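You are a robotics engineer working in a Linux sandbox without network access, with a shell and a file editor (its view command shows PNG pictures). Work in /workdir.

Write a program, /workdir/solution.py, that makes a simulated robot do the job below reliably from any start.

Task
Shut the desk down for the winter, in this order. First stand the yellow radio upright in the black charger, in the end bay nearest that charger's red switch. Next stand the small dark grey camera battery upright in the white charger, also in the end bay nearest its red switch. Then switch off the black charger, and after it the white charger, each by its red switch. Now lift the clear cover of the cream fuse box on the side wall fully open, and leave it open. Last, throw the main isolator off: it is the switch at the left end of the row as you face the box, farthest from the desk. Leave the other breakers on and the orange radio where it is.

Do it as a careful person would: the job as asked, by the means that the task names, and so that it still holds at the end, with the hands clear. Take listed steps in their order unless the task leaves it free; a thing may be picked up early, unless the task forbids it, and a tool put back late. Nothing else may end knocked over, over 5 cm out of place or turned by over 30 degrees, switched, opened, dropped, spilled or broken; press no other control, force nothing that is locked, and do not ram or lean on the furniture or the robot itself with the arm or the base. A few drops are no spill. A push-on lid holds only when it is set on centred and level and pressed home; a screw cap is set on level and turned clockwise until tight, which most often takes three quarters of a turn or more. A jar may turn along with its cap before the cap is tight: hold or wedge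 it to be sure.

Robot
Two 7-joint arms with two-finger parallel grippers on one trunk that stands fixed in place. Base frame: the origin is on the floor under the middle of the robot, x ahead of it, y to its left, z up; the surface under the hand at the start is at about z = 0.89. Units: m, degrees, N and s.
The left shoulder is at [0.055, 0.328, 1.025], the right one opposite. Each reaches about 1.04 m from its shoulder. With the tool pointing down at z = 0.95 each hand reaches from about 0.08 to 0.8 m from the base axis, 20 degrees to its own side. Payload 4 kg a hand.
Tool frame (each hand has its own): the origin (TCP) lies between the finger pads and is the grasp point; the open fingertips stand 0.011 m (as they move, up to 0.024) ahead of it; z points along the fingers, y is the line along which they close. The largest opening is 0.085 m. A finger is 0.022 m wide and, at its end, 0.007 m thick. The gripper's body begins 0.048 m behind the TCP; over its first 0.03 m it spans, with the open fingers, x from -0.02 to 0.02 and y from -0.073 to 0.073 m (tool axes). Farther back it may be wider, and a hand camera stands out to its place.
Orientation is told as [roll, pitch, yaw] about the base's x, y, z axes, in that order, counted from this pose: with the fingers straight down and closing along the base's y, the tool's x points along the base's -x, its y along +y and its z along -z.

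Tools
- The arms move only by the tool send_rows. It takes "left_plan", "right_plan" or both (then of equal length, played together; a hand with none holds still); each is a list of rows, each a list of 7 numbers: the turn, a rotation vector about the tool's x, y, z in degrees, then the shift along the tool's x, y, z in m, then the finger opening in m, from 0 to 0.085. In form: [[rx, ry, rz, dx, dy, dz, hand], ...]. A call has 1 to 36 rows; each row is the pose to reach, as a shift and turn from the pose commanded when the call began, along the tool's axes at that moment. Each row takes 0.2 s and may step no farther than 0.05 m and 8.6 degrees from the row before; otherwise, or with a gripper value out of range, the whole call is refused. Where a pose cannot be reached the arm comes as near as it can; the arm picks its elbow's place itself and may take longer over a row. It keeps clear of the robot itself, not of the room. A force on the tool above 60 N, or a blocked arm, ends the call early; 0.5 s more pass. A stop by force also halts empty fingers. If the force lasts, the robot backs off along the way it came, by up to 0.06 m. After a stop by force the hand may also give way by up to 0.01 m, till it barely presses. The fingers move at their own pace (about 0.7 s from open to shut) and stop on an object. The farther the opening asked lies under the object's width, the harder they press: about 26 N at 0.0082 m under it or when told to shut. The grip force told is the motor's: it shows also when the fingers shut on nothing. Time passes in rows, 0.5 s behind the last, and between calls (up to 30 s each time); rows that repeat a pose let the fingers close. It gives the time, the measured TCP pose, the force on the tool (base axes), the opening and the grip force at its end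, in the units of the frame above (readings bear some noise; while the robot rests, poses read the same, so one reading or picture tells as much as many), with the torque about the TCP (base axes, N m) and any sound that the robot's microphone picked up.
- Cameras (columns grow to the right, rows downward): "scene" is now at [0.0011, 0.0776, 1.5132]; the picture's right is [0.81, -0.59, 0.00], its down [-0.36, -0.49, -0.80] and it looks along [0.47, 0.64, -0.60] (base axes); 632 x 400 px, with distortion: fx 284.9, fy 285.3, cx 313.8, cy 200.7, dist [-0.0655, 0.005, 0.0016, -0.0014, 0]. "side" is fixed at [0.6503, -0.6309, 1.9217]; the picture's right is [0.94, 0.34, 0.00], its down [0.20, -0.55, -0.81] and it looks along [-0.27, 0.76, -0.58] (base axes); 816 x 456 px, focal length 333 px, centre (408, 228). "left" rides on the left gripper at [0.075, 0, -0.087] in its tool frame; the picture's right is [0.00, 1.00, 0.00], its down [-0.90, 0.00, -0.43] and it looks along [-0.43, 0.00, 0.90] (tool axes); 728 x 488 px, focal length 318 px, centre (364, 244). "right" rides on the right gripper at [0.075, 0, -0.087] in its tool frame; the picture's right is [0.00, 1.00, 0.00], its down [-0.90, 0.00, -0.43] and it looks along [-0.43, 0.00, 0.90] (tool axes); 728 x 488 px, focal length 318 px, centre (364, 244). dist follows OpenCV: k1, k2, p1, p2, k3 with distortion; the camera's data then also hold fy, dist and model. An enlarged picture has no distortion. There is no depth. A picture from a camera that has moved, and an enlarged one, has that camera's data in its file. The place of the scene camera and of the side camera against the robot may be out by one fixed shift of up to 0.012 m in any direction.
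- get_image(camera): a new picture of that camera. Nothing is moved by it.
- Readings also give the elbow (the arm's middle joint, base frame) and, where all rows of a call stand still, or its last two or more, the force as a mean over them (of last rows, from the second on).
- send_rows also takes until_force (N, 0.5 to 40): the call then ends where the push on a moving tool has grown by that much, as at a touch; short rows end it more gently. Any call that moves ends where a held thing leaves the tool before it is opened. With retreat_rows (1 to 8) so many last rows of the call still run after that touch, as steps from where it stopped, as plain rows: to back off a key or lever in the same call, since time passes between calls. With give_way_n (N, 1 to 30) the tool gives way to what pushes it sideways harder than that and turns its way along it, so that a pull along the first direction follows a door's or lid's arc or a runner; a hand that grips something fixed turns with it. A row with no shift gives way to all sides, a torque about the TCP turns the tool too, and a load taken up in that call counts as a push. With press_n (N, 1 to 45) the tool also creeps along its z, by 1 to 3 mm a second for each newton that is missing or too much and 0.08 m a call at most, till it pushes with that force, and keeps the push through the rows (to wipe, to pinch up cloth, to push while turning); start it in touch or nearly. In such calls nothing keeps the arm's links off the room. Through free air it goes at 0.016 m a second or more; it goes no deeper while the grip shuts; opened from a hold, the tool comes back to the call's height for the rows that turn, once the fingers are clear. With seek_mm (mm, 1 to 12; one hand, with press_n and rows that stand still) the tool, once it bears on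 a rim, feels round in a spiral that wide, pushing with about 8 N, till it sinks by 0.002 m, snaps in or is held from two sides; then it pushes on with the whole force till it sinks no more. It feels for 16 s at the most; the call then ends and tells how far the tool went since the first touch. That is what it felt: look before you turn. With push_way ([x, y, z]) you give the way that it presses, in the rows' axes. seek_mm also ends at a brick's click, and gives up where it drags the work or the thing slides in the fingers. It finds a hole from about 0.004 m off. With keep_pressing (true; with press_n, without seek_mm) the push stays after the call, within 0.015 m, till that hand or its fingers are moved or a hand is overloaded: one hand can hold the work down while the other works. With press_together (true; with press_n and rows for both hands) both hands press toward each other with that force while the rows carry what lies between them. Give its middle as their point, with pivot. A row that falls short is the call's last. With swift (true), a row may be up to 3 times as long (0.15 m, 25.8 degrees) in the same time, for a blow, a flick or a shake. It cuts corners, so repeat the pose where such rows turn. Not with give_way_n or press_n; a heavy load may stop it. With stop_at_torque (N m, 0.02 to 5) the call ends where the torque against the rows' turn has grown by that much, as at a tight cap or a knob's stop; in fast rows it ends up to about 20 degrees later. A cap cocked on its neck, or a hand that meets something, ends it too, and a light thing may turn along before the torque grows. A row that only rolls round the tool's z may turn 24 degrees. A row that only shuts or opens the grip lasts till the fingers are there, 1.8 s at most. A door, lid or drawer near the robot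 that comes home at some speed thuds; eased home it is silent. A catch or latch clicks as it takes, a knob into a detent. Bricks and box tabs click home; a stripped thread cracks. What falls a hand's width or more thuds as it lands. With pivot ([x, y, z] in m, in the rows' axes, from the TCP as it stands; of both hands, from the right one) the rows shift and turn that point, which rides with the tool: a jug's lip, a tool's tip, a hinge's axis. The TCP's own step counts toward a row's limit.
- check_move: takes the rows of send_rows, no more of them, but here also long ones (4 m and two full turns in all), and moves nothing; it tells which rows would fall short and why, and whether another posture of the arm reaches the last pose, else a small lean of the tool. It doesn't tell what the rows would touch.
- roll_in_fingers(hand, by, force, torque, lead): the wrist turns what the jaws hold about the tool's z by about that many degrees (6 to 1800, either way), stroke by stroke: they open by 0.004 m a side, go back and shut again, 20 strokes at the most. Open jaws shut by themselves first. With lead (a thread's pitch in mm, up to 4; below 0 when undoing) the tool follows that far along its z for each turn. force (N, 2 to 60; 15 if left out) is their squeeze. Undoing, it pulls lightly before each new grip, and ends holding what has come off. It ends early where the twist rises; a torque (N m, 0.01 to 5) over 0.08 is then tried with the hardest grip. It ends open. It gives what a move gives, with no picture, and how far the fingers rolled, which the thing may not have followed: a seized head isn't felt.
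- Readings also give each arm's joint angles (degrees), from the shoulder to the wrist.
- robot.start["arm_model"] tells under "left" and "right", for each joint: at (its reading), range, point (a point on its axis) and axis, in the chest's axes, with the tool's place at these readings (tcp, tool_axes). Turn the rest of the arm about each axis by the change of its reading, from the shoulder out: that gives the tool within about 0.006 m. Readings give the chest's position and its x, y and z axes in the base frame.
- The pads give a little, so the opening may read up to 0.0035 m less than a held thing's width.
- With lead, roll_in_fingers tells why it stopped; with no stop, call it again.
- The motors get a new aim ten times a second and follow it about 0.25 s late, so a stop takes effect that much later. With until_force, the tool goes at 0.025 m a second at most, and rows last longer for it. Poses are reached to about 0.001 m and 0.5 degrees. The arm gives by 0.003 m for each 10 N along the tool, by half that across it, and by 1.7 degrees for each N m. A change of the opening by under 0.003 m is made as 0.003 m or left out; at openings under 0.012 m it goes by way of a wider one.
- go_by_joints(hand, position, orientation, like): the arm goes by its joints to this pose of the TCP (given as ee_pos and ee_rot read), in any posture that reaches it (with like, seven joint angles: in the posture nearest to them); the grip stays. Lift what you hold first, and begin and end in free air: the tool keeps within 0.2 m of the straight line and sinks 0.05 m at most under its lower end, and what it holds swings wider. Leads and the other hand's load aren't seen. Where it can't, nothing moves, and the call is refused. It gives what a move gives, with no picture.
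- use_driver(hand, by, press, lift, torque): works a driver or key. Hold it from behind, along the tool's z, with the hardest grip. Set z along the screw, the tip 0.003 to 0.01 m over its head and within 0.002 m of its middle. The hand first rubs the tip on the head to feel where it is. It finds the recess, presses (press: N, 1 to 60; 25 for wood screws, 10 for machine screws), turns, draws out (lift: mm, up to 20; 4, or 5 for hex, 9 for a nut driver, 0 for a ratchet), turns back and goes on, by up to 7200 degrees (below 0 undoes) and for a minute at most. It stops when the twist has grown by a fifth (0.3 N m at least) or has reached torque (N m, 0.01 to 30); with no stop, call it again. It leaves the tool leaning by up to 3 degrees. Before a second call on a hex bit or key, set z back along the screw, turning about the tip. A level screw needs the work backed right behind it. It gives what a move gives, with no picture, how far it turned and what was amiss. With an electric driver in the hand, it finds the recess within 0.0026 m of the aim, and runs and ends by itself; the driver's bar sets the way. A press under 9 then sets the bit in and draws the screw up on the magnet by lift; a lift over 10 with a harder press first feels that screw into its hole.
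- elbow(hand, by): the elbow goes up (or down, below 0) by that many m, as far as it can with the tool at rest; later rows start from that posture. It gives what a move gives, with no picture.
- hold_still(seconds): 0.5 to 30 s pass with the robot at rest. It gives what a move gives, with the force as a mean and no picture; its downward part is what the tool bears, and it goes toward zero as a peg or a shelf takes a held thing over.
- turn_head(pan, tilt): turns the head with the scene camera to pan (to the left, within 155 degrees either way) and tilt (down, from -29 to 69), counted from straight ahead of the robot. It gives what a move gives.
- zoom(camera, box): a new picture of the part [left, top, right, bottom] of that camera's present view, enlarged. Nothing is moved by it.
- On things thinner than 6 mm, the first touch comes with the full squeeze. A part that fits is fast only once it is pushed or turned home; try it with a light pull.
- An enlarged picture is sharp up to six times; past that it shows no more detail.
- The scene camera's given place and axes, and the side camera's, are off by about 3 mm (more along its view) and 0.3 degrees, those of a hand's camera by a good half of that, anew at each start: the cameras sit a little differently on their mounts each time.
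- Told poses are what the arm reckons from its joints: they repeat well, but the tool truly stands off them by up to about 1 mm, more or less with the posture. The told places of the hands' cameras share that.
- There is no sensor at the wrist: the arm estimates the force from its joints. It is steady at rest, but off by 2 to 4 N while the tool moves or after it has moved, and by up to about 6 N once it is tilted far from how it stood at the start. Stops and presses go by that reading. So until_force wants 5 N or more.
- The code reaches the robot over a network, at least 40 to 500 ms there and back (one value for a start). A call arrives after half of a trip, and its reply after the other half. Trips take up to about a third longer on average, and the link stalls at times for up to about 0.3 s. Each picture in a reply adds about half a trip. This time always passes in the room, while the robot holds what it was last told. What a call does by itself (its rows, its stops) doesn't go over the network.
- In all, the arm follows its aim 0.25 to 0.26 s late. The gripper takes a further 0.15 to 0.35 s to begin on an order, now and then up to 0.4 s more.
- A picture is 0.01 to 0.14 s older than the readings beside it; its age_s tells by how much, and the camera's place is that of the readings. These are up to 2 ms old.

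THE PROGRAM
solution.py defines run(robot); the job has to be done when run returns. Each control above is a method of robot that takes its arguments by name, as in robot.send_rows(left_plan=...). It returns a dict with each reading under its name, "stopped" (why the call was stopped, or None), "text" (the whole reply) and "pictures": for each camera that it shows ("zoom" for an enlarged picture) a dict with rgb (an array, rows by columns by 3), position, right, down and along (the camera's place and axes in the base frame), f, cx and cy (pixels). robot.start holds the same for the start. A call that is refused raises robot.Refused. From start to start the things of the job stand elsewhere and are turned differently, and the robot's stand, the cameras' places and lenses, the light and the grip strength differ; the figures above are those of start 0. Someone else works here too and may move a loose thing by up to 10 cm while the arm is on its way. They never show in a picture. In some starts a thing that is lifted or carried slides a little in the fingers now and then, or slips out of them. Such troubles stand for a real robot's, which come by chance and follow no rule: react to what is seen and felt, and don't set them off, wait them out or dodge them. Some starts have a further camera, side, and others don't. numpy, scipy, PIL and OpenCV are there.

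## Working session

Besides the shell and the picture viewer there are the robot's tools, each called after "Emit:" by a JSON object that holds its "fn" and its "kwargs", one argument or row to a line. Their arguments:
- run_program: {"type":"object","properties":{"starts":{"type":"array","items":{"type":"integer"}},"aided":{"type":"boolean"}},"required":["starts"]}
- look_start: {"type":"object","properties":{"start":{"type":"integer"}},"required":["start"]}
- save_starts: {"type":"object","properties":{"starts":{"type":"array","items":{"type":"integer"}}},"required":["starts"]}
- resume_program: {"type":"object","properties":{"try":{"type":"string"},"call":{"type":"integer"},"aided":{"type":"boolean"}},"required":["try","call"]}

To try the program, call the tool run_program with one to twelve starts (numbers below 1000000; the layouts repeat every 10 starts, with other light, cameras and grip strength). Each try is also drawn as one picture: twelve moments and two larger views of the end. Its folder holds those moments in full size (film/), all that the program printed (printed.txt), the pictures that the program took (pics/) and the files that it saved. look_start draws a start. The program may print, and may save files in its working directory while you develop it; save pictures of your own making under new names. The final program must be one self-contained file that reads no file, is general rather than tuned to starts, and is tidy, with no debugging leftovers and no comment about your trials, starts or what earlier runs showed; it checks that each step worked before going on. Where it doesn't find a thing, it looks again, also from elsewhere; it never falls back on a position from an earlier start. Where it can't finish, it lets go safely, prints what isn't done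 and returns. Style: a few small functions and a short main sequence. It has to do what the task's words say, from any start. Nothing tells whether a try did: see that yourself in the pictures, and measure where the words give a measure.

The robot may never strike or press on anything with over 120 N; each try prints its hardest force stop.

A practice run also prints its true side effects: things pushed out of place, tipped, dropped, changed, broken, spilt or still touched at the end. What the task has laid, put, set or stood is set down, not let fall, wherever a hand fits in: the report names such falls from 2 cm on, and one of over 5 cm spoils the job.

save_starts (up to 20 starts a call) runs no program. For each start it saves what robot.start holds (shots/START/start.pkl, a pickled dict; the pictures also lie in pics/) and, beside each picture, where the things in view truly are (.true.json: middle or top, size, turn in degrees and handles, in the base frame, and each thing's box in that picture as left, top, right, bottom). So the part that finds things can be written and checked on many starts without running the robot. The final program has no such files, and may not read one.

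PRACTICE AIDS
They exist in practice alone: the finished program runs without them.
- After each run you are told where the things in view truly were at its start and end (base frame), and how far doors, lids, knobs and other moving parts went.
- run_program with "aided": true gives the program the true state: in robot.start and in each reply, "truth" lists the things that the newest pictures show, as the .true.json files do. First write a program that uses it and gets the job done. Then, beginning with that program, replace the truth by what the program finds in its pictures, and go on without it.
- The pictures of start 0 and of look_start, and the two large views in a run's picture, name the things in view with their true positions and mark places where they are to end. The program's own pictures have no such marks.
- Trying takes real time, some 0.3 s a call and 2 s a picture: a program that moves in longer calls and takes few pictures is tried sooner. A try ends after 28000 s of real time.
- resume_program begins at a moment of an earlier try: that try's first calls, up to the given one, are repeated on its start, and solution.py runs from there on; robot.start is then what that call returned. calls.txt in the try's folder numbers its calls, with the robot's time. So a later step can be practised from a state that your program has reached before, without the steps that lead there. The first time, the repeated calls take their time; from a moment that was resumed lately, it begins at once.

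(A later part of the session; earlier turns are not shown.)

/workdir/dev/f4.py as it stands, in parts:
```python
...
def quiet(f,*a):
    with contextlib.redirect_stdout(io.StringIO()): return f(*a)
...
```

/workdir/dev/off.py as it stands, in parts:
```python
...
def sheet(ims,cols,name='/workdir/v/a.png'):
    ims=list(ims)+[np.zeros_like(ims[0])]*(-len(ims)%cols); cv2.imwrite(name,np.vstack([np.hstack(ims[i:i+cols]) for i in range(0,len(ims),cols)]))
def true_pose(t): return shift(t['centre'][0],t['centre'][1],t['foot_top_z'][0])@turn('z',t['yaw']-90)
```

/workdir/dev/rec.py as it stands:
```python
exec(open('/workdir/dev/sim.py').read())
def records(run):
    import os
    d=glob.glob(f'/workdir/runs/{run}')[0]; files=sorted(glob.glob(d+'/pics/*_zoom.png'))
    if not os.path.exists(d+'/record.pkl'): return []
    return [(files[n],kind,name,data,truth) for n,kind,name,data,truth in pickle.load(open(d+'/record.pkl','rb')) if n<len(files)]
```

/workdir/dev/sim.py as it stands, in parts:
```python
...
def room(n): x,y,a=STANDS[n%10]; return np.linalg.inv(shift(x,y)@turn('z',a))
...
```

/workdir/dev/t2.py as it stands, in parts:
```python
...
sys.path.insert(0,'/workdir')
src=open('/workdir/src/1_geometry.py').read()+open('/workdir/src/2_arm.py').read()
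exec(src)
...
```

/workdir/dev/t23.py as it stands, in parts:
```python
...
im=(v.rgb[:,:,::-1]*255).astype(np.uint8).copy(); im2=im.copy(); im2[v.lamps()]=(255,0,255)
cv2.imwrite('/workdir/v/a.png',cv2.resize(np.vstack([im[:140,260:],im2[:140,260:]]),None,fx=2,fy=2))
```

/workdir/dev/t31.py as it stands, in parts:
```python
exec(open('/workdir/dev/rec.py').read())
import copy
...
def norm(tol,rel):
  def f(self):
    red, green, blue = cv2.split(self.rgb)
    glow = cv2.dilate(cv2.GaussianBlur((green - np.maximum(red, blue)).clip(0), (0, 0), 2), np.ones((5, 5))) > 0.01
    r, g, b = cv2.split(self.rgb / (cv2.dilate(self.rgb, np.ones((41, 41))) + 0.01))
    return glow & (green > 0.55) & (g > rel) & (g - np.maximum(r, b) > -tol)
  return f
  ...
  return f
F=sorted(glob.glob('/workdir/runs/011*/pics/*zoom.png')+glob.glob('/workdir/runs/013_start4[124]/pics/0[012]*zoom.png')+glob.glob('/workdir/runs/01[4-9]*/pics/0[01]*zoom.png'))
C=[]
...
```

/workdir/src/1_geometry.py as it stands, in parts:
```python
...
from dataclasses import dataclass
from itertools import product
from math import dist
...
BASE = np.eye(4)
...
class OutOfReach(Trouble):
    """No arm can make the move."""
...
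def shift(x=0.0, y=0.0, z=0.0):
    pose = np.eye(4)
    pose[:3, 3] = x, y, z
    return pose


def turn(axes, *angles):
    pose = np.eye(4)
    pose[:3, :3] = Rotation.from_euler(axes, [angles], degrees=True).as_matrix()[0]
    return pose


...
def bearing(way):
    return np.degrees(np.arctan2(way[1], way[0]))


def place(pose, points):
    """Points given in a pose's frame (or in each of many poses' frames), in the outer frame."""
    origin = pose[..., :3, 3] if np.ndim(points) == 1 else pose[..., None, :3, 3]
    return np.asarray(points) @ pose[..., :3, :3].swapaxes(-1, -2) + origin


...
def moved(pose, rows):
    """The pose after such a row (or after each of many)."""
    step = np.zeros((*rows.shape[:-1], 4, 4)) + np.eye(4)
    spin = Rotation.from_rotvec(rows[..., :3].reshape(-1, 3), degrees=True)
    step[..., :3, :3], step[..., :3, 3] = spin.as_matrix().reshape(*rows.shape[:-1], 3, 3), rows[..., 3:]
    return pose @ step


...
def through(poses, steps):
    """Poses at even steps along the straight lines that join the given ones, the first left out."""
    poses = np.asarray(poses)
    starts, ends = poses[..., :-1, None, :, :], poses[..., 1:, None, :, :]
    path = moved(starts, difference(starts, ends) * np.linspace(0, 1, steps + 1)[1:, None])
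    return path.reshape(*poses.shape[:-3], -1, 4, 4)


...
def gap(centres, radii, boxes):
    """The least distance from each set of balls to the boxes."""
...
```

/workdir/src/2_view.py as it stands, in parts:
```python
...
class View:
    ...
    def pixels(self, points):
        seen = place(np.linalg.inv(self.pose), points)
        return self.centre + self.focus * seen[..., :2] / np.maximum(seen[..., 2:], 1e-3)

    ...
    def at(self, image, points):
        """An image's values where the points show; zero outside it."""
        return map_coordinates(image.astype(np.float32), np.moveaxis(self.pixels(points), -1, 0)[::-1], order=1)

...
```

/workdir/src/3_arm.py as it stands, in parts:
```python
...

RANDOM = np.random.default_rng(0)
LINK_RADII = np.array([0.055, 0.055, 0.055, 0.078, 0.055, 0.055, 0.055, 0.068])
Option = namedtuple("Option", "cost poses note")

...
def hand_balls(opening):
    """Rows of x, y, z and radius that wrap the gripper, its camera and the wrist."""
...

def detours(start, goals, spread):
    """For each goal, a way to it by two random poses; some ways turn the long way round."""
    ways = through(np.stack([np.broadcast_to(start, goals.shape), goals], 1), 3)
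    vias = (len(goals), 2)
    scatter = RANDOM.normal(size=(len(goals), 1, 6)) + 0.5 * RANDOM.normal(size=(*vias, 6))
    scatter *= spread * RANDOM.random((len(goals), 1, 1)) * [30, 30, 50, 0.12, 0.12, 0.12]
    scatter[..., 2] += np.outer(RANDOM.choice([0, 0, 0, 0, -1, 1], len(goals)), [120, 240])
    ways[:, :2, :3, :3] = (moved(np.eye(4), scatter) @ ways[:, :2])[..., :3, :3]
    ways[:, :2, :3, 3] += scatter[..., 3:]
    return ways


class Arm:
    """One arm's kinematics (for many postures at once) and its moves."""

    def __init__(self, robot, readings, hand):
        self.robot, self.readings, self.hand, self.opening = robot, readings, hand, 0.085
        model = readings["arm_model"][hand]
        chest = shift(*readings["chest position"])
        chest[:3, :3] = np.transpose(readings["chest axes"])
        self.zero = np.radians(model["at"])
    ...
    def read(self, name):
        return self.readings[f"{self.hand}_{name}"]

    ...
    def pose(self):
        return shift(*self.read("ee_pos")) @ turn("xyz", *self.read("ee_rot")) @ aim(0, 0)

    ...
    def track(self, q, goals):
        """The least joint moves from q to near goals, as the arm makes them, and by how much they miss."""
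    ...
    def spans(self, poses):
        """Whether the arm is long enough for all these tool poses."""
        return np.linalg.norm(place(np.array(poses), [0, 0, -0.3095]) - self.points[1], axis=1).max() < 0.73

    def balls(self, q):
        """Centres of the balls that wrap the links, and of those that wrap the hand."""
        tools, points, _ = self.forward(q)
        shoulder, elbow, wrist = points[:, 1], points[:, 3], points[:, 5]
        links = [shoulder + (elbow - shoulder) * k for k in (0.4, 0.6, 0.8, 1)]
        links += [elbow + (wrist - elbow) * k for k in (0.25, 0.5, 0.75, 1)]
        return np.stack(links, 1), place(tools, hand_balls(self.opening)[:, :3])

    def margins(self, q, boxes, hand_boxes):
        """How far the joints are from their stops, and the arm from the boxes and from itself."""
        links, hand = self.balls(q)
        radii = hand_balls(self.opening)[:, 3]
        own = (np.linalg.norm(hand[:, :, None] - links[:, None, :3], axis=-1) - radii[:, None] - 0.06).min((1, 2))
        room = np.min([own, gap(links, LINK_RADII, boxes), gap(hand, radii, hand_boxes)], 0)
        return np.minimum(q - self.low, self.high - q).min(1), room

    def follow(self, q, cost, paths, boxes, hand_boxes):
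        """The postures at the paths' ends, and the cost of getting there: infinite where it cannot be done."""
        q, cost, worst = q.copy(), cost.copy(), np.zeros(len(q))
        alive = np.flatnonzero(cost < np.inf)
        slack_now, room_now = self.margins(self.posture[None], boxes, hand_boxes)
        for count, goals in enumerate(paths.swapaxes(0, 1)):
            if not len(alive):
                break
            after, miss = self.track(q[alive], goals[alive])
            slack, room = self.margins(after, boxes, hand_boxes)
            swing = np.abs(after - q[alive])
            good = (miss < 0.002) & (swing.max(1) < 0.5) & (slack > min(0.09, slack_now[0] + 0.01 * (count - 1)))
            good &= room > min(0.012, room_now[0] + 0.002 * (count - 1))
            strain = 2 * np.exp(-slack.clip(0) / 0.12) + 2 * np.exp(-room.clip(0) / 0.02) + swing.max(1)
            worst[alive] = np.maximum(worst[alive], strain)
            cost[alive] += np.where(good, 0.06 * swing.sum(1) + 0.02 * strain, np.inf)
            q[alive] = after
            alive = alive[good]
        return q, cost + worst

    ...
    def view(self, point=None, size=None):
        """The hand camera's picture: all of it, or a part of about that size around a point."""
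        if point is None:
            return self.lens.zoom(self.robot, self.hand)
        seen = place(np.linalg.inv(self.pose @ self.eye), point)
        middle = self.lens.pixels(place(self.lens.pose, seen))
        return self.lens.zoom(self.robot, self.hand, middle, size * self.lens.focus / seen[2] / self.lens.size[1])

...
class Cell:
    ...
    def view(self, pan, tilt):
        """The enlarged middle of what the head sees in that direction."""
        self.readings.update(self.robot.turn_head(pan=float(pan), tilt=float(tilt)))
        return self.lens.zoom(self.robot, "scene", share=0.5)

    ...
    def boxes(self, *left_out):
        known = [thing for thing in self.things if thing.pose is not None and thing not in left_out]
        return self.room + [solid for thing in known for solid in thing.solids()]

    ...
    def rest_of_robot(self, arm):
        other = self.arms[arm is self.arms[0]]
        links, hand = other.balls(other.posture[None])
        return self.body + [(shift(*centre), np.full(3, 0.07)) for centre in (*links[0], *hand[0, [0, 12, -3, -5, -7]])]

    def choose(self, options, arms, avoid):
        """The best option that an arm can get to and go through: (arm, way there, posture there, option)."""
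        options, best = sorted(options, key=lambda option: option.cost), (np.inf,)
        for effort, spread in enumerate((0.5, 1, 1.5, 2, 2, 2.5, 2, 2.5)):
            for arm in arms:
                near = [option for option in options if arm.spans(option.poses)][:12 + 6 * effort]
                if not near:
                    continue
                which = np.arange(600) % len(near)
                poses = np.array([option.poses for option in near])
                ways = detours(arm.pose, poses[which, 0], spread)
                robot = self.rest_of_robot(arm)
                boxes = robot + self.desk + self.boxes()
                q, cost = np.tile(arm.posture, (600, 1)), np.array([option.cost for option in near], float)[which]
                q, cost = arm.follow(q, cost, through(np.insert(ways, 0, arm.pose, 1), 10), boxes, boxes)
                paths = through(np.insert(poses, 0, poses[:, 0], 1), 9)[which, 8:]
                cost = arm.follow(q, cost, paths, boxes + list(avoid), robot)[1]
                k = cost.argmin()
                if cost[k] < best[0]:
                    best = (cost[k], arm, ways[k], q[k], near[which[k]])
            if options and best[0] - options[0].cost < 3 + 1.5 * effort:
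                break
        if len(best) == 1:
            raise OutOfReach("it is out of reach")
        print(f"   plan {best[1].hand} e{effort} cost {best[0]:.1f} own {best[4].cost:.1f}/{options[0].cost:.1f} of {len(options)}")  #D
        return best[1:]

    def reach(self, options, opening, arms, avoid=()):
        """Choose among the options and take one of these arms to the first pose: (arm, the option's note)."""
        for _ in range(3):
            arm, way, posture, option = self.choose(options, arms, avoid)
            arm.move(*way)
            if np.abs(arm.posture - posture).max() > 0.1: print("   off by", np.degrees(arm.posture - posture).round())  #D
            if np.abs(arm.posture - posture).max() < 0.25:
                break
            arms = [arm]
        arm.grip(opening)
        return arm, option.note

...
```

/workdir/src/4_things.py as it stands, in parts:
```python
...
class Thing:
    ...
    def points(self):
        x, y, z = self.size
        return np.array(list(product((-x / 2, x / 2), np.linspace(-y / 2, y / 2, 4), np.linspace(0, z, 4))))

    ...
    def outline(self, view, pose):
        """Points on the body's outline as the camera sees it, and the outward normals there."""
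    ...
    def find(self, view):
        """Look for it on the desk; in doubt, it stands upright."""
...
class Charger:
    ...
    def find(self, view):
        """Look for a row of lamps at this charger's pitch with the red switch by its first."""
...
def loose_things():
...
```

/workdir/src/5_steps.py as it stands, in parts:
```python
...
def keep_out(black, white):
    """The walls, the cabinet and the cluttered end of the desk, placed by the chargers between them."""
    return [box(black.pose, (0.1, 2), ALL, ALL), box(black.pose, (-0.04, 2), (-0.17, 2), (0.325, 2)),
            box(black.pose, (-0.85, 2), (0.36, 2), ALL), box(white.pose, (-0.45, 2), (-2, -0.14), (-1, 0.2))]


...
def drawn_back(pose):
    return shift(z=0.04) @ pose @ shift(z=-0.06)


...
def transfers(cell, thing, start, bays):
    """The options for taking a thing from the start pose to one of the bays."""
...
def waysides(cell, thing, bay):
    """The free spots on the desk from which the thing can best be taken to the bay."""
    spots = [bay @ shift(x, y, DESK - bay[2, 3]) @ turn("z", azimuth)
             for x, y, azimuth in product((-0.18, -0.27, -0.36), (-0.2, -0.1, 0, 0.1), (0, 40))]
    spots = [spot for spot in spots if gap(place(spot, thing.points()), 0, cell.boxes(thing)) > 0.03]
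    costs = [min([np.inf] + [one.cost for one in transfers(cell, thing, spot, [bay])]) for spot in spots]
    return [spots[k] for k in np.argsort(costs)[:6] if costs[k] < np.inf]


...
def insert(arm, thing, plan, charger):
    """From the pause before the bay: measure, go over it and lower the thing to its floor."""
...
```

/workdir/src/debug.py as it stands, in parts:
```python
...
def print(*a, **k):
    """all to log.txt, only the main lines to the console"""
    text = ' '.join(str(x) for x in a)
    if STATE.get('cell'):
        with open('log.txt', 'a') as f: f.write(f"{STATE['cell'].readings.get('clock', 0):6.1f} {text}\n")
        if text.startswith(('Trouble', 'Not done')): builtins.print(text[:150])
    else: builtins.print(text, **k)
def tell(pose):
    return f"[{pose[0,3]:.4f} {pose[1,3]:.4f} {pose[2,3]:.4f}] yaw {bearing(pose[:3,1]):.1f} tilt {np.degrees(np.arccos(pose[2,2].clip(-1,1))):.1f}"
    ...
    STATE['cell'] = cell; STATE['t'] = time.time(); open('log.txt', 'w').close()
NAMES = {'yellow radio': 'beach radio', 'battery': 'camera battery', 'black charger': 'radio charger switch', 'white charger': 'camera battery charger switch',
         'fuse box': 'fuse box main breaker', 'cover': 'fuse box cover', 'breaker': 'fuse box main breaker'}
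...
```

```bash
cd /workdir/dev; grep -n "black charger" ../runs/017_start61/log.txt | head -5 | cut -c1-150; sed -n '70,90p' ../runs/017_start61/log.txt | cut -c1-150; cat > f6.py <<'EOF'
exec(open('/workdir/dev/f4.py').read())
cell,yel,ora,bat,black,white,R=quiet(world,1)
print(tell(black.pose),tell(ora.pose),tell(yel.pose))
def stages(arm,poses,N=400):
    q=RANDOM.uniform(arm.low,arm.high,(N,7))*.8; G=np.tile(poses[0],(N,1,1))
    for _ in range(12): q,miss=arm.track(q,G); q=((q+np.pi)%(2*np.pi)-np.pi).clip(arm.low+.1,arm.high-.1)
    robot=cell.rest_of_robot(arm); boxes=robot+cell.desk+cell.boxes(); c=np.where(miss<.002,0.,np.inf); out=[int((c<np.inf).sum())]
    path=through(np.array([poses[0],*poses]),9)[8:]
    for k in range(1,len(poses)+1):
        cost=arm.follow(q,c,np.tile(path[:9*(k-1)+1],(N,1,1,1)),boxes,robot)[1]; out.append(int((cost<np.inf).sum()))
    return out,cost.min().round(1)
if __name__=='__main__':
  arm=cell.arms[1]
  for tag,start in(('orig',yel.pose),('wayside',shift(.686,-.145,.89)@turn('z',-5))):
    O=sorted(transfers(cell,yel,start,[black.pose]),key=lambda o:o.cost); print(tag,len(O),sum(o.cost<np.inf for o in O))
    for o in [o for o in O if o.cost<np.inf][:14]:
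        p=o.note; print(f'{o.cost:.1f} side {p.side} tilt {180-np.degrees(np.arccos(p.hold[2,2])):.0f} h {p.height} s {p.sidestep}',stages(arm,o.poses), np.linalg.norm(place(np.array(o.poses), [0, 0, -0.3095]) - arm.points[1], axis=1).round(2))
EOF
OMP_NUM_THREADS=1 python3 f6.py
```

```text
7:  34.6    black charger: 3 lamps, err 0.3 [1.0028 -0.3391 0.9147] yaw 45.0 tilt 0.0
8:  34.6    black charger: 3 lamps, err 0.3 [0.9427 -0.3992 0.9147] yaw 45.0 tilt 0.0
95: 272.2    black charger: 2 lamps, err 0.0 [0.9491 -0.3959 0.9142] yaw 44.8 tilt 0.0
96: 272.2       = black charger err [ 3.1 -2.1 -0.8] yaw -0.2 now 50.0
100: 292.9    black charger: 2 lamps, err 0.1 [0.9487 -0.3955 0.9136] yaw 44.8 tilt 0.0
 191.6    held 0.86
 191.6       = yellow radio err [-6.8  2.7 -0.6] yaw 0.1 tilt 2.0/5 foot 0.903
 199.8    plan right e0 cost 1.4 own 0.0/0.0 of 8
 210.6 Trouble: it is out of reach.
 213.9    yellow radio: score 0.94 [0.6832 -0.1504 0.8900] yaw -100.0 tilt 0.0 [0.94]
 213.9    orange radio: score 0.63 [0.8450 -0.1920 0.8900] yaw 28.5 tilt 0.0 [0.63]
 213.9    battery: score 0.93 [0.6317 -0.2441 0.8900] yaw 94.7 tilt 0.0 [0.93, 0.71, 0.35]
 213.9    plan right e0 cost 2.2 own 0.3/0.3 of 112
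 227.2    yellow radio: score 0.71 [0.6891 -0.1459 0.8900] yaw 82.4 tilt 0.0 [0.71]
 227.2       = yellow radio err [-2.6  3.6  0. ] yaw -2.6 tilt 0.0/0 foot 0.89
 229.2    yellow radio: score 0.69 [0.6891 -0.1453 0.8900] yaw 85.8 tilt 0.0 [0.69]
 229.2       = yellow radio err [-2.4  3.2  0. ] yaw 0.8 tilt 0.0/0 foot 0.89
 235.5       = yellow radio err [-0.8  0.7 -0.3] yaw 0.3 tilt 0.3/1 foot 0.93
 235.5    held 0.97
 235.5       = yellow radio err [-3.8  3.1 -1.8] yaw 0.3 tilt 0.5/1 foot 0.93
 244.1    plan right e5 cost 11.6 own 6.5/5.0 of 6
 260.3    off by [-12.  -1. -16.  -1.  -2.   6.   3.]
 260.3    plan right e0 cost 6.8 own 5.0/5.0 of 6
 262.6    yellow radio: score 0.74 [0.6871 -0.1454 0.8900] yaw 84.5 tilt 0.0 [0.74]
 262.6       = yellow radio err [ 2.3 -2.2  0. ] yaw 0.5 tilt 0.0/0 foot 0.89
 264.7    yellow radio: score 0.80 [0.6879 -0.1459 0.8900] yaw 78.8 tilt 0.0 [0.8]
stand 0
  lift 100 [0.6 0.5 inf inf 1.  0.6 0.7]
  lift 110 [0.6 0.7 inf inf inf 0.7 0.7]
  lift 120 [0.7 1.  inf inf inf 0.8 0.7]
  lift 130 [1.3 1.2 inf inf 2.1 0.9 1.3]
  thrust 80 [0.3 0.3 0.4 0.5 0.4]
  thrust 90 [0.3 0.3 0.5 0.5 0.4]
  thrust 100 [0.3 0.4 0.6 0.6 0.5]
  thrust 110 [0.3 0.4 0.8 0.9 0.6]
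stand 2
  lift 100 [0.6 0.5 0.9 0.7 0.5 0.6 1. ]
  lift 110 [0.7 0.6 1.2 0.9 0.6 0.6 0.8]
  lift 120 [0.9 0.8 1.2 1.  0.6 0.6 0.8]
  lift 130 [1.4 1.1 0.9 0.8 0.7 0.7 1.3]
  thrust 80 [0.3 0.3 0.5 0.3 0.3]
  thrust 90 [0.3 0.3 0.5 0.3 0.3]
  thrust 100 [0.3 0.4 0.5 0.3 0.3]
  thrust 110 [0.3 0.4 0.6 0.3 0.3]
stand 8
  lift 100 [0.8 0.5 0.7 1.3 0.5 0.5 0.8]
  lift 110 [0.7 0.6 0.9 1.5 0.7 0.7 0.8]
  lift 120 [0.7 0.7 1.  1.6 0.8 0.8 0.9]
  lift 130 [1.3 0.8 1.  1.2 1.  0.8 1.3]
  thrust 80 [0.3 0.3 0.4 0.5 0.3]
  thrust 90 [0.3 0.3 0.4 0.4 0.3]
  thrust 100 [0.3 0.3 0.4 0.5 0.3]
  thrust 110 [0.3 0.3 0.6 0.6 0.3]
stand 3
  lift 100 [0.8 0.5 0.5 0.7 0.7 inf inf]
  lift 110 [0.9 0.6 0.6 0.6 0.7 inf inf]
  lift 120 [0.9 0.7 0.5 0.6 0.7 1.  inf]
  lift 130 [1.3 0.7 0.6 0.6 0.6 inf inf]
  thrust 80 [0.3 0.3 0.4 0.8 inf]
  thrust 90 [0.3 0.3 0.3 0.6 inf]
  thrust 100 [0.3 0.3 0.3 0.5 0.7]
  thrust 110 [0.3 0.3 0.4 0.4 0.5]
stand 1
  lift 100 [0.6 0.7 0.6 0.9 inf inf inf]
  lift 110 [0.7 0.7 0.6 0.8 inf inf inf]
  lift 120 [0.8 0.8 0.7 0.9 inf inf inf]
  lift 130 [1.3 0.8 0.6 0.8 1.  inf inf]
  thrust 80 [0.3 0.3 0.4 inf inf]
  thrust 90 [0.3 0.3 0.3 0.6 inf]
  thrust 100 [0.3 0.3 0.3 0.6 inf]
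  thrust 110 [0.3 0.3 0.4 0.4 0.5]
[0.9482 -0.3924 0.9150] yaw 45.0 tilt 0.0 [0.8471 -0.1824 0.8900] yaw -45.0 tilt 0.0 [0.6770 -0.0770 0.8900] yaw -16.0 tilt 0.0
orig 11 0
wayside 11 9
4.7 side 0 tilt 60 h 0.015 s 0.04 ([289, 85, 58, 57, 46, 46, 42, 42, 42], np.float64(1.1)) [0.37 0.42 0.42 0.65 0.65 0.72 0.71 0.7 ]
4.7 side 0 tilt 60 h 0.06 s 0.04 ([310, 87, 67, 67, 47, 47, 45, 45, 45], np.float64(1.1)) [0.37 0.42 0.44 0.65 0.65 0.72 0.71 0.7 ]
6.2 side 0 tilt 60 h 0.21 s 0.04 ([309, 84, 60, 54, 40, 40, 40, 40, 40], np.float64(1.4)) [0.37 0.42 0.51 0.7  0.65 0.72 0.71 0.7 ]
7.7 side 0 tilt 70 h 0.015 s 0.04 ([284, 82, 61, 61, 58, 58, 54, 54, 54], np.float64(1.6)) [0.33 0.39 0.39 0.63 0.63 0.7  0.69 0.67]
7.8 side 0 tilt 70 h 0.06 s 0.04 ([294, 67, 45, 44, 36, 36, 35, 35, 35], np.float64(1.6)) [0.33 0.39 0.4  0.63 0.63 0.7  0.69 0.67]
9.2 side 0 tilt 70 h 0.21 s 0.04 ([273, 76, 53, 39, 36, 34, 34, 34, 34], np.float64(1.8)) [0.33 0.39 0.47 0.67 0.63 0.7  0.69 0.67]
9.5 side 0 tilt 70 h 0.21 s 0 ([280, 81, 61, 43, 42, 0, 0, 0, 0], np.float64(inf)) [0.33 0.39 0.47 0.7  0.66 0.7  0.69 0.67]
9.9 side 0 tilt 70 h 0.015 s 0 ([302, 80, 56, 56, 0, 0, 0, 0, 0], np.float64(inf)) [0.33 0.39 0.39 0.66 0.66 0.7  0.69 0.67]
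10.3 side 0 tilt 70 h 0.06 s 0 ([294, 67, 47, 47, 0, 0, 0, 0, 0], np.float64(inf)) [0.33 0.39 0.4  0.66 0.66 0.7  0.69 0.67]
```

```bash
cd /workdir/dev; cat > f7.py <<'EOF'
exec(open('/workdir/dev/f4.py').read().split("if __name__")[0])
exec(open('/workdir/dev/f6.py').read().split("\n",1)[1].split("if __name__")[0])
black.pose=shift(.9427,-.3992,.9147)@turn('z',-45); ora.pose=shift(.8431,-.1896,.89)@turn('z',-138.1-90); bat.pose=shift(.6317,-.2439,.89)@turn('z',-86-90)
cell.room=keep_out(black,white)
arm=cell.arms[1]
start=shift(.686,-.145,.89)@turn('z',-5); yel.pose=start
O=sorted(transfers(cell,yel,start,[black.pose]),key=lambda o:o.cost)
for o in [o for o in O if o.cost<np.inf][:14]:
    p=o.note; print(f'{o.cost:.1f} side {p.side} tilt {180-np.degrees(np.arccos(p.hold[2,2])):.0f} h {p.height} s {p.sidestep}',stages(arm,o.poses), np.linalg.norm(place(np.array(o.poses), [0, 0, -0.3095]) - arm.points[1], axis=1).round(2))
# where do the transits die
o=O[0]; robot=cell.rest_of_robot(arm); boxes=robot+cell.desk+cell.boxes()
for spread in(.5,1,2):
    ways=detours(arm.pose,np.tile(o.poses[0],(600,1,1)),spread)
    q,c=arm.follow(np.tile(arm.posture,(600,1)),np.zeros(600),through(np.insert(ways,0,arm.pose,1),10),boxes,boxes); out=[(c<np.inf).sum()]
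    path=through(np.array([o.poses[0],*o.poses]),9)[8:]
    for k in range(1,9):
        cost=arm.follow(q,c,np.tile(path[:9*(k-1)+1],(600,1,1,1)),boxes,robot)[1]; out.append(int((cost<np.inf).sum()))
    print(spread,out,np.degrees(q[c<np.inf]).mean(0).round(),np.degrees(q[c<np.inf]).std(0).round())
print(np.degrees(arm.low),np.degrees(arm.high))
EOF
OMP_NUM_THREADS=1 python3 f7.py
```

```text
[0.9482 -0.3924 0.9150] yaw 45.0 tilt 0.0 [0.8471 -0.1824 0.8900] yaw -45.0 tilt 0.0 [0.6770 -0.0770 0.8900] yaw -16.0 tilt 0.0
0.5 [np.int64(3), 3, 3, 3, 3, 3, 3, 3, 3] [ 43.  19.   4. 121.  44.  14. -14.] [ 8.  0. 10.  0. 85. 35. 85.]
1 [np.int64(6), 6, 6, 6, 6, 6, 6, 6, 6] [ 39.  19.  -0. 121. -16. -14. -73.] [11.  1. 14.  0. 85. 36. 84.]
2 [np.int64(0), 0, 0, 0, 0, 0, 0, 0, 0] [nan nan nan nan nan nan nan] [nan nan nan nan nan nan nan]
[-175. -126. -175.    2. -175. -117. -175.] [175. 126. 175. 145. 175. 117. 175.]/workdir/dev/f7.py:18: RuntimeWarning: Mean of empty slice.
  print(spread,out,np.degrees(q[c<np.inf]).mean(0).round(),np.degrees(q[c<np.inf]).std(0).round())
numpy/_core/_methods.py:136: RuntimeWarning: invalid value encountered in divide
  ret = um.true_divide(
numpy/_core/_methods.py:222: RuntimeWarning: Degrees of freedom <= 0 for slice
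  ret = _var(a, axis=axis, dtype=dtype, out=out, ddof=ddof,
numpy/_core/_methods.py:180: RuntimeWarning: invalid value encountered in divide
  arrmean = um.true_divide(arrmean, div, out=arrmean,
numpy/_core/_methods.py:211: RuntimeWarning: invalid value encountered in divide
  ret = um.true_divide(
```

```bash
cd /workdir/dev; cat > f8.py <<'EOF'
exec(open('/workdir/dev/f7.py').read().split("start=shift")[0])
from collections import Counter
def why(arm,paths,boxes,q=None):
    q=np.tile(arm.posture,(len(paths),1)) if q is None else q; alive=np.ones(len(q),bool); C=Counter()
    for k,g in enumerate(paths.swapaxes(0,1)):
        after,miss=arm.track(q,g); slack,room=arm.margins(after,boxes,boxes); swing=np.abs(after-q).max(1)
        links,hand=arm.balls(after); radii=hand_balls(arm.opening)[:,3]
        for i in np.flatnonzero(alive):
            r=None
            if miss[i]>.002: r='miss'
            elif swing[i]>.5: r='swing'
            elif slack[i]<.09: r='joint%d'%np.minimum(after[i]-arm.low,arm.high-after[i]).argmin()
            elif room[i]<.012:
                gl=[gap(links[i],LINK_RADII,[b]) for b in boxes]; gh=[gap(hand[i],radii,[b]) for b in boxes]
                r='link b%d'%np.argmin(gl) if min(gl)<.012 else 'hand b%d'%np.argmin(gh) if min(gh)<.012 else 'own'
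            if r: alive[i]=False; C[r+' @%d'%(k//10)]+=1
        q=after
    return alive.sum(),C.most_common(8)
if __name__=='__main__':
  spots=[(x,y,a) for x, y, a in product((-0.18, -0.27, -0.36), (-0.2, -0.1, 0, 0.1), (-20,0, 40))]
  for x,y,a in spots:
    spot=black.pose@shift(x,y,-.025)@turn('z',a); g=gap(place(spot, yel.points()), 0, cell.boxes(yel))
    c2=min([np.inf] + [one.cost for one in transfers(cell, yel, spot, [black.pose])])
    if g>.02 and c2<np.inf: print((x,y,a),f'gap {g:.3f} second {c2:.1f} first',round(min([np.inf] + [one.cost for one in transfers(cell, yel, yel.pose, [spot])]),1))
  start=shift(.686,-.145,.89)@turn('z',-5); yel.pose=start
  o=[o for o in transfers(cell,yel,start,[black.pose])][0]
  robot=cell.rest_of_robot(arm); boxes=robot+cell.desk+cell.boxes(); print(len(robot),len(boxes),np.degrees(arm.posture).round())
  for spread in(.5,1,2):
    ways=detours(arm.pose,np.tile(o.poses[0],(600,1,1)),spread)
    print(spread,why(arm,through(np.insert(ways,0,arm.pose,1),10),boxes))
EOF
OMP_NUM_THREADS=1 python3 f8.py
```

```text
[0.9482 -0.3924 0.9150] yaw 45.0 tilt 0.0 [0.8471 -0.1824 0.8900] yaw -45.0 tilt 0.0 [0.6770 -0.0770 0.8900] yaw -16.0 tilt 0.0
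17 34 [ -16.   -9.   50.   83.    7.  103. -113.]
0.5 (np.int64(3), [('hand b21 @0', 208), ('joint6 @0', 157), ('hand b21 @1', 94), ('joint6 @1', 63), ('joint6 @2', 25), ('joint5 @0', 21), ('joint5 @1', 14), ('miss @2', 7)])
1 (np.int64(6), [('hand b21 @0', 204), ('joint6 @0', 154), ('hand b21 @1', 64), ('joint5 @0', 60), ('joint6 @1', 42), ('joint6 @2', 22), ('joint5 @1', 10), ('joint3 @1', 7)])
2 (np.int64(0), [('hand b21 @0', 192), ('joint6 @0', 138), ('joint5 @0', 122), ('hand b21 @1', 29), ('joint6 @1', 25), ('miss @0', 16), ('joint5 @1', 12), ('joint6 @2', 11)])
```

```bash
cd /workdir; sed -i 's/return shift(z=0.04) @ pose @ shift(z=-0.06)/return shift(z=0.1) @ pose @ shift(z=-0.025)/' src/5_steps.py; cd dev; OMP_NUM_THREADS=1 python3 f8.py | head -40
```

```text
[0.9482 -0.3924 0.9150] yaw 45.0 tilt 0.0 [0.8471 -0.1824 0.8900] yaw -45.0 tilt 0.0 [0.6770 -0.0770 0.8900] yaw -16.0 tilt 0.0
(-0.18, -0.2, -20) gap 0.068 second 7.5 first 2.7
(-0.18, -0.2, 0) gap 0.076 second 4.7 first 2.5
(-0.18, -0.2, 40) gap 0.062 second 4.6 first 2.4
(-0.18, -0.1, -20) gap 0.073 second 5.2 first 0.8
(-0.18, -0.1, 40) gap 0.065 second 4.7 first 2.6
(-0.27, -0.2, -20) gap 0.057 second 4.7 first 2.7
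(-0.27, -0.2, 0) gap 0.052 second 4.7 first 2.7
(-0.27, -0.2, 40) gap 0.058 second 4.6 first 2.5
(-0.27, -0.1, 0) gap 0.021 second 4.8 first inf
(-0.27, -0.1, 40) gap 0.022 second 4.8 first 3.7
(-0.27, 0, 0) gap 0.022 second 6.5 first 1.4
(-0.27, 0, 40) gap 0.036 second 6.7 first 2.1
(-0.36, -0.2, -20) gap 0.050 second 4.6 first 0.8
(-0.36, -0.2, 0) gap 0.046 second 4.6 first 0.7
(-0.36, -0.2, 40) gap 0.056 second 4.6 first 0.8
(-0.36, 0, -20) gap 0.058 second 8.8 first 0.5
(-0.36, 0, 0) gap 0.061 second 6.0 first 0.6
(-0.36, 0, 40) gap 0.058 second 4.6 first 0.6
(-0.36, 0.1, 0) gap 0.103 second 8.8 first 2.0
(-0.36, 0.1, 40) gap 0.090 second 6.0 first 0.5
17 34 [ -16.   -9.   50.   83.    7.  103. -113.]
0.5 (np.int64(3), [('hand b21 @0', 208), ('joint6 @0', 157), ('hand b21 @1', 94), ('joint6 @1', 63), ('joint6 @2', 25), ('joint5 @0', 21), ('joint5 @1', 14), ('miss @2', 7)])
1 (np.int64(6), [('hand b21 @0', 204), ('joint6 @0', 154), ('hand b21 @1', 64), ('joint5 @0', 60), ('joint6 @1', 42), ('joint6 @2', 22), ('joint5 @1', 10), ('joint3 @1', 7)])
2 (np.int64(0), [('hand b21 @0', 192), ('joint6 @0', 138), ('joint5 @0', 122), ('hand b21 @1', 29), ('joint6 @1', 25), ('miss @0', 16), ('joint5 @1', 12), ('joint6 @2', 11)])
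```

```bash
cd /workdir; python3 - <<'EOF'
p='src/3_arm.py'; s=open(p).read()
a=s.index("def detours("); b=s.index("class Arm:")
s=s[:a]+'''def bent(ways, spreads, rolls=0):
    """The ways with their first two poses moved at random, and turned about the vertical by the rolls."""
    scatter = RANDOM.normal(size=(len(ways), 1, 6)) + 0.5 * RANDOM.normal(size=(len(ways), 2, 6))
    scatter *= spreads * RANDOM.random((len(ways), 1, 1)) * [30, 30, 50, 0.12, 0.12, 0.12]
    scatter[..., 2] += rolls
    ways = ways.copy()
    ways[:, :2, :3, :3] = (moved(BASE, scatter) @ ways[:, :2])[..., :3, :3]
    ways[:, :2, :3, 3] += scatter[..., 3:]
    return ways


def detours(start, goals, spread):
    """For each goal, a way to it by two random poses; some ways turn the long way round."""
    ways = through(np.stack([np.broadcast_to(start, goals.shape), goals], 1), 3)
    ways[:, :2, 2, 3] += 0.12 * RANDOM.random((len(goals), 1))
    return bent(ways, spread, np.outer(RANDOM.choice([0, 0, 0, 0, -1, 1], len(goals)), [120, 240]))


'''+s[b:]
s=s.replace("RANDOM = np.random.default_rng(0)\n","RANDOM = np.random.default_rng(0)\nSTUCK = 1000\n")
s=s.replace('''the cost of getting there: infinite where it cannot be done."""''','''the cost of getting there: STUCK and more for each step not made."""''')
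s=s.replace("alive = np.flatnonzero(cost < np.inf)\n","alive = np.flatnonzero(cost < STUCK)\n")
s=s.replace('''            if not len(alive):
                break
''','''            cost[cost >= STUCK] += 1
            if not len(alive):
                continue
''')
s=s.replace("0.02 * strain, np.inf)","0.02 * strain, STUCK)")
a=s.index("    def choose("); b=s.index("    def reach(")
s=s[:a]+'''    def search(self, arm, options, avoid):
        """Round by round, the arm's best (cost, arm, way, posture, option): new ways, and the best ones varied."""
        options = [option for option in options if arm.spans(option.poses)]
        poses, robot = np.array([option.poses for option in options]), self.rest_of_robot(arm)
        boxes, best = robot + self.desk + self.boxes(), ()
        for effort, spread in enumerate((0.5, 1, 1.5, 2, 2, 2.5, 2, 2.5) if options else ()):
            which = np.arange(600) % min(len(options), 12 + 6 * effort)
            new = detours(arm.pose, poses[which, 0], spread)
            if len(best):
                which[:len(best)], new[:len(best)] = chosen[best], bent(ways[best], 0.3)
            chosen, ways = which, new
            q, cost = np.tile(arm.posture, (600, 1)), np.array([option.cost for option in options], float)[chosen]
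            q, cost = arm.follow(q, cost, through(np.insert(ways, 0, arm.pose, 1), 10), boxes, boxes)
            paths = through(np.insert(poses, 0, poses[:, 0], 1), 9)[chosen, 8:]
            cost = arm.follow(q, cost, paths, boxes + list(avoid), robot)[1]
            best = np.argsort(cost)[:30].repeat(8)
            yield cost[best[0]], arm, ways[best[0]], q[best[0]], options[chosen[best[0]]]

    def choose(self, options, arms, avoid):
        """The best option that an arm can get to and go through: (arm, way there, posture there, option)."""
        options, best = sorted(options, key=lambda option: option.cost), (STUCK,)
        for effort, found in enumerate(zip_longest(*(self.search(arm, options, avoid) for arm in arms))):
            best = min(best, *filter(None, found), key=lambda one: one[0])
            if best[0] - options[0].cost < 3 + 1.5 * effort:
                break
        if len(best) == 1:
            raise OutOfReach("it is out of reach")
        print(f"   plan {best[1].hand} e{effort} cost {best[0]:.1f} own {best[4].cost:.1f}/{options[0].cost:.1f} of {len(options)}")  #D
        return best[1:]

'''+s[b:]
open(p,'w').write(s)
p='src/1_geometry.py'; s=open(p).read()
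s=s.replace("from itertools import product","from itertools import product, zip_longest")
open(p,'w').write(s)
EOF
cd dev; cat > f9.py <<'EOF'
exec(open('/workdir/dev/f7.py').read().split("start=shift")[0])
start=shift(.686,-.145,.89)@turn('z',-11); yel.pose=start
ora.pose=shift(.845,-.192,.89)@turn('z',-151-90)
O=sorted([o for o in transfers(cell,yel,start,[black.pose]) if o.cost<np.inf],key=lambda o:o.cost); print([round(o.cost,1) for o in O])
for k in range(3):
    t=time.time(); print([round(r[0],1) for r in cell.search(arm,O,())],round(time.time()-t))
EOF
OMP_NUM_THREADS=1 python3 f9.py | sed 's/np.float64//g'
```

```text
[0.9482 -0.3924 0.9150] yaw 45.0 tilt 0.0 [0.8471 -0.1824 0.8900] yaw -45.0 tilt 0.0 [0.6770 -0.0770 0.8900] yaw -16.0 tilt 0.0
[(4.5), (4.5), (6.0), (6.8), (6.8), (8.3)]
[(7.5), (7.0), (7.0), (7.0), (7.0), (6.9), (6.9), (6.9)] 10
[(7.4), (7.4), (7.1), (7.0), (7.0), (6.9), (6.9), (6.9)] 12
[(8.0), (7.5), (7.4), (7.2), (7.1), (7.1), (7.0), (7.0)] 6
```

```bash
cd /workdir; python3 - <<'EOF'
p='src/5_steps.py'; s=open(p).read()
s=s.replace("    return [spots[k] for k in np.argsort(costs)[:6] if costs[k] < np.inf]","    return [spot for spot, cost in zip(spots, costs) if cost < min(costs) + 0.5]")
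open(p,'w').write(s)
EOF
cd dev; cat > t32.py <<'EOF'
exec(open('/workdir/dev/rec.py').read())
ims=[];th=loose_things()[0]
for run in sys.argv[1:]:
  k=0
  for f,kind,name,data,truth in records(run):
    if kind=='find' and name=='yellow radio':
        v=pic(f)
        if v.origin[2]>1.3 or k>=4: continue
        k+=1; th.pose=data[0]
        with contextlib.redirect_stdout(io.StringIO()): ok=th.find(v)
        c=min([u for u in truth if u['name']=='beach radio'],key=lambda u:dist(u['centre'],th.pose[:3,3]))
        im=(v.rgb[:,:,::-1]*255).astype(np.uint8).copy()
        for pose,col in((th.pose,(255,0,255)),(true_pose(c),(0,255,0))):
            for p in v.pixels(th.outline(v,pose)[0]): cv2.circle(im,tuple(p.round().astype(int)),2,col,-1)
        cv2.putText(im,f"{run[-2:]} {(bearing(th.pose[:3,1])-c['yaw']+90)%180-90:.1f}",(5,25),0,.8,(255,255,0),2)
        ims.append(im[:,114:614])
sheet(ims,4)
im=cv2.imread('/workdir/v/a.png'); cv2.imwrite('/workdir/v/a.png',cv2.resize(im,None,fx=.8,fy=.8,interpolation=cv2.INTER_AREA))
EOF
OMP_NUM_THREADS=1 python3 t32.py 017_start61 017_start80
```

```text
(no output)
```

View /workdir/v/a.png

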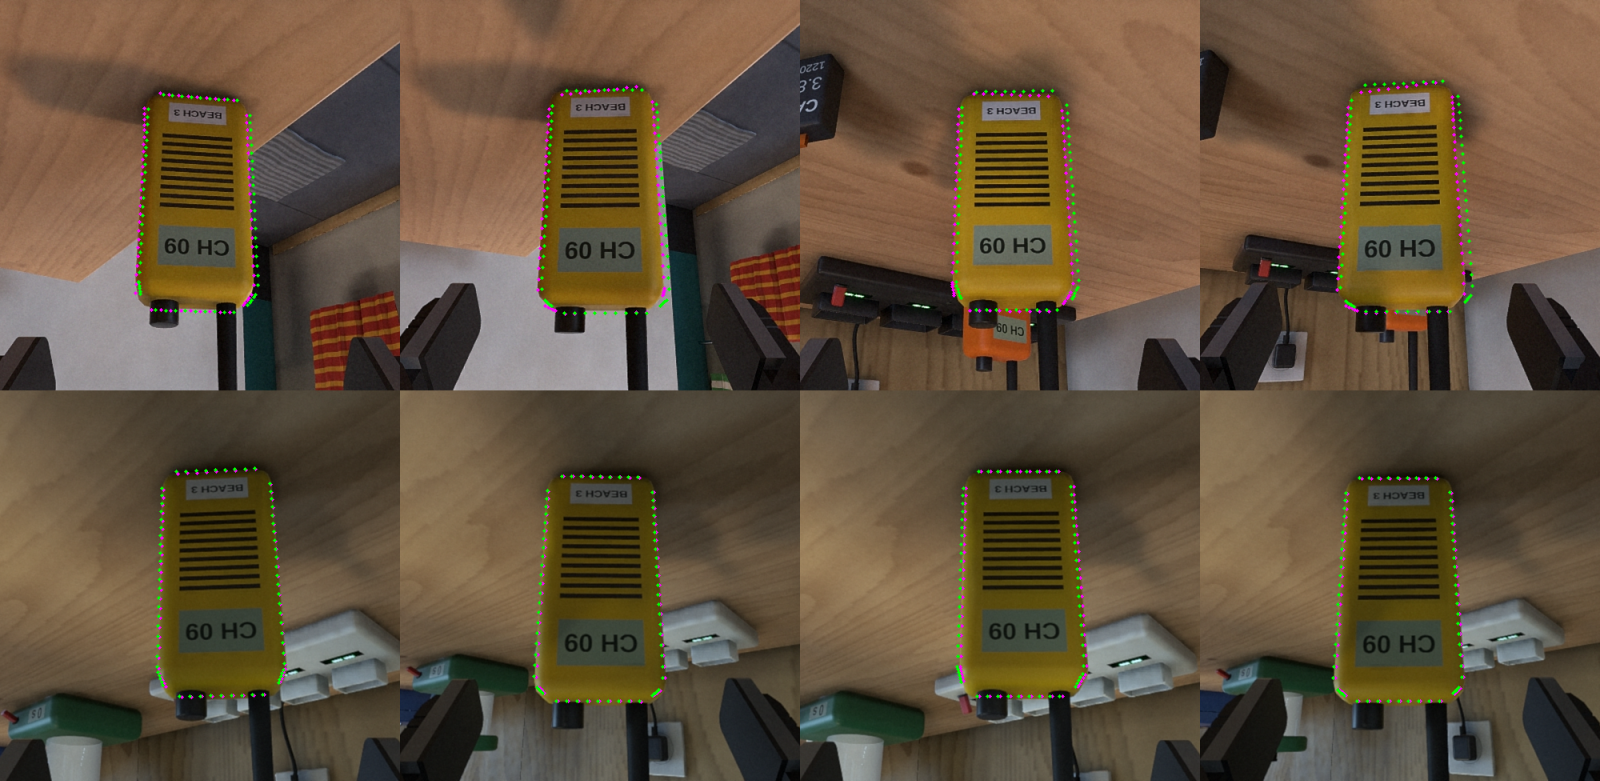

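```bash
cd /workdir/dev; cat > t33.py <<'EOF'
exec(open('/workdir/dev/rec.py').read())
def squared(self, view, pose):
    x, y, z = self.size
    x *= np.sign((view.origin - pose[:3, 3]) @ pose[:3, 0]) / 2
    face = [[(x, a * y, b * z) for a in np.linspace(-0.32, 0.32, 21)] for b in np.linspace(0.05, 0.95, 200)]
    A=np.arange(-12,12.1,.5)
    sc=np.array([np.diff(view.at(view.value, place(pose @ turn("z", a), face)).mean(1)).std() for a in A])
    return pose @ turn("z", A[sc.argmax()]), sc.max()/sc.min(), view.at(view.value, place(pose @ turn("z", A[sc.argmax()]), face))
ims=[];T={t.name:t for t in loose_things()}
for d in sorted(glob.glob('/workdir/runs/01[4-9]*')):
  run=d.split('/')[-1]; out=[]
  for f,kind,name,data,truth in records(run):
    if kind=='find' and name!='orange radio' and data[0] is not None:
        v=pic(f); th=T[name]
        if dist(v.origin,data[0][:3,3])>.3: continue
        th.pose=data[0]
        with contextlib.redirect_stdout(io.StringIO()): ok=th.find(v)
        c=[u for u in truth if u['name']==NAMES[name]]
        if not ok or not c: continue
        c=min(c,key=lambda u:dist(u['centre'],th.pose[:3,3]))
        p,r,im=squared(th,v,th.pose); e=lambda p:(bearing(p[:3,1])-c['yaw']+90)%180-90
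        out.append(f'{name[0]} {e(th.pose):.1f}>{e(p):.1f} ({r:.2f})')
        ims.append(cv2.resize((im[::-1]/im.max()*255).astype(np.uint8),(80,160)))
  print(run,'; '.join(out))
sheet(ims,16)
EOF
OMP_NUM_THREADS=1 python3 t33.py
```

```text
014_start50 y -0.5>0.5 (5.48); y 5.7>0.7 (4.72); b 0.6>7.1 (1.33); b -0.5>11.0 (1.68)
015_start60 y 1.0>1.0 (5.57); y 1.8>0.8 (4.18); b 1.0>9.0 (3.04); b 0.7>12.7 (4.49)
016_start63 y 0.3>-0.2 (2.86); y 0.0>0.0 (2.17); b 0.7>0.2 (1.77); b -0.4>0.1 (1.81)
016_start70 y 1.8>0.3 (5.42); y -0.9>0.1 (4.18)
017_start61 y -1.1>0.4 (5.41); y 6.7>0.2 (5.05); y -4.1>-0.6 (5.99); y 6.3>-0.2 (5.33); y -4.6>-0.6 (5.64); y 2.7>-0.3 (5.37); y -0.4>-0.4 (5.36); y -0.4>-0.4 (3.89); y -2.6>-0.1 (5.81); y 0.8>-0.2 (4.54); y 0.5>0.5 (1.83); y -5.2>-0.2 (1.92); b -2.1>0.4 (2.03); b -0.0>-0.0 (1.76)
017_start62 y -0.0>-0.5 (1.23); y 0.3>2.3 (1.15); b 0.0>0.5 (1.70); b 1.2>0.2 (1.62)
017_start64 y 0.8>0.8 (5.35); y 0.1>0.6 (3.84); b 0.0>0.0 (2.10); b 0.2>-0.3 (1.81)
017_start80 y 1.2>0.7 (5.84); y 0.0>0.5 (3.95); y -0.3>0.2 (5.56); y -0.2>0.8 (4.00); y -89.4>-89.4 (5.22); y 0.4>0.4 (1.06)
```

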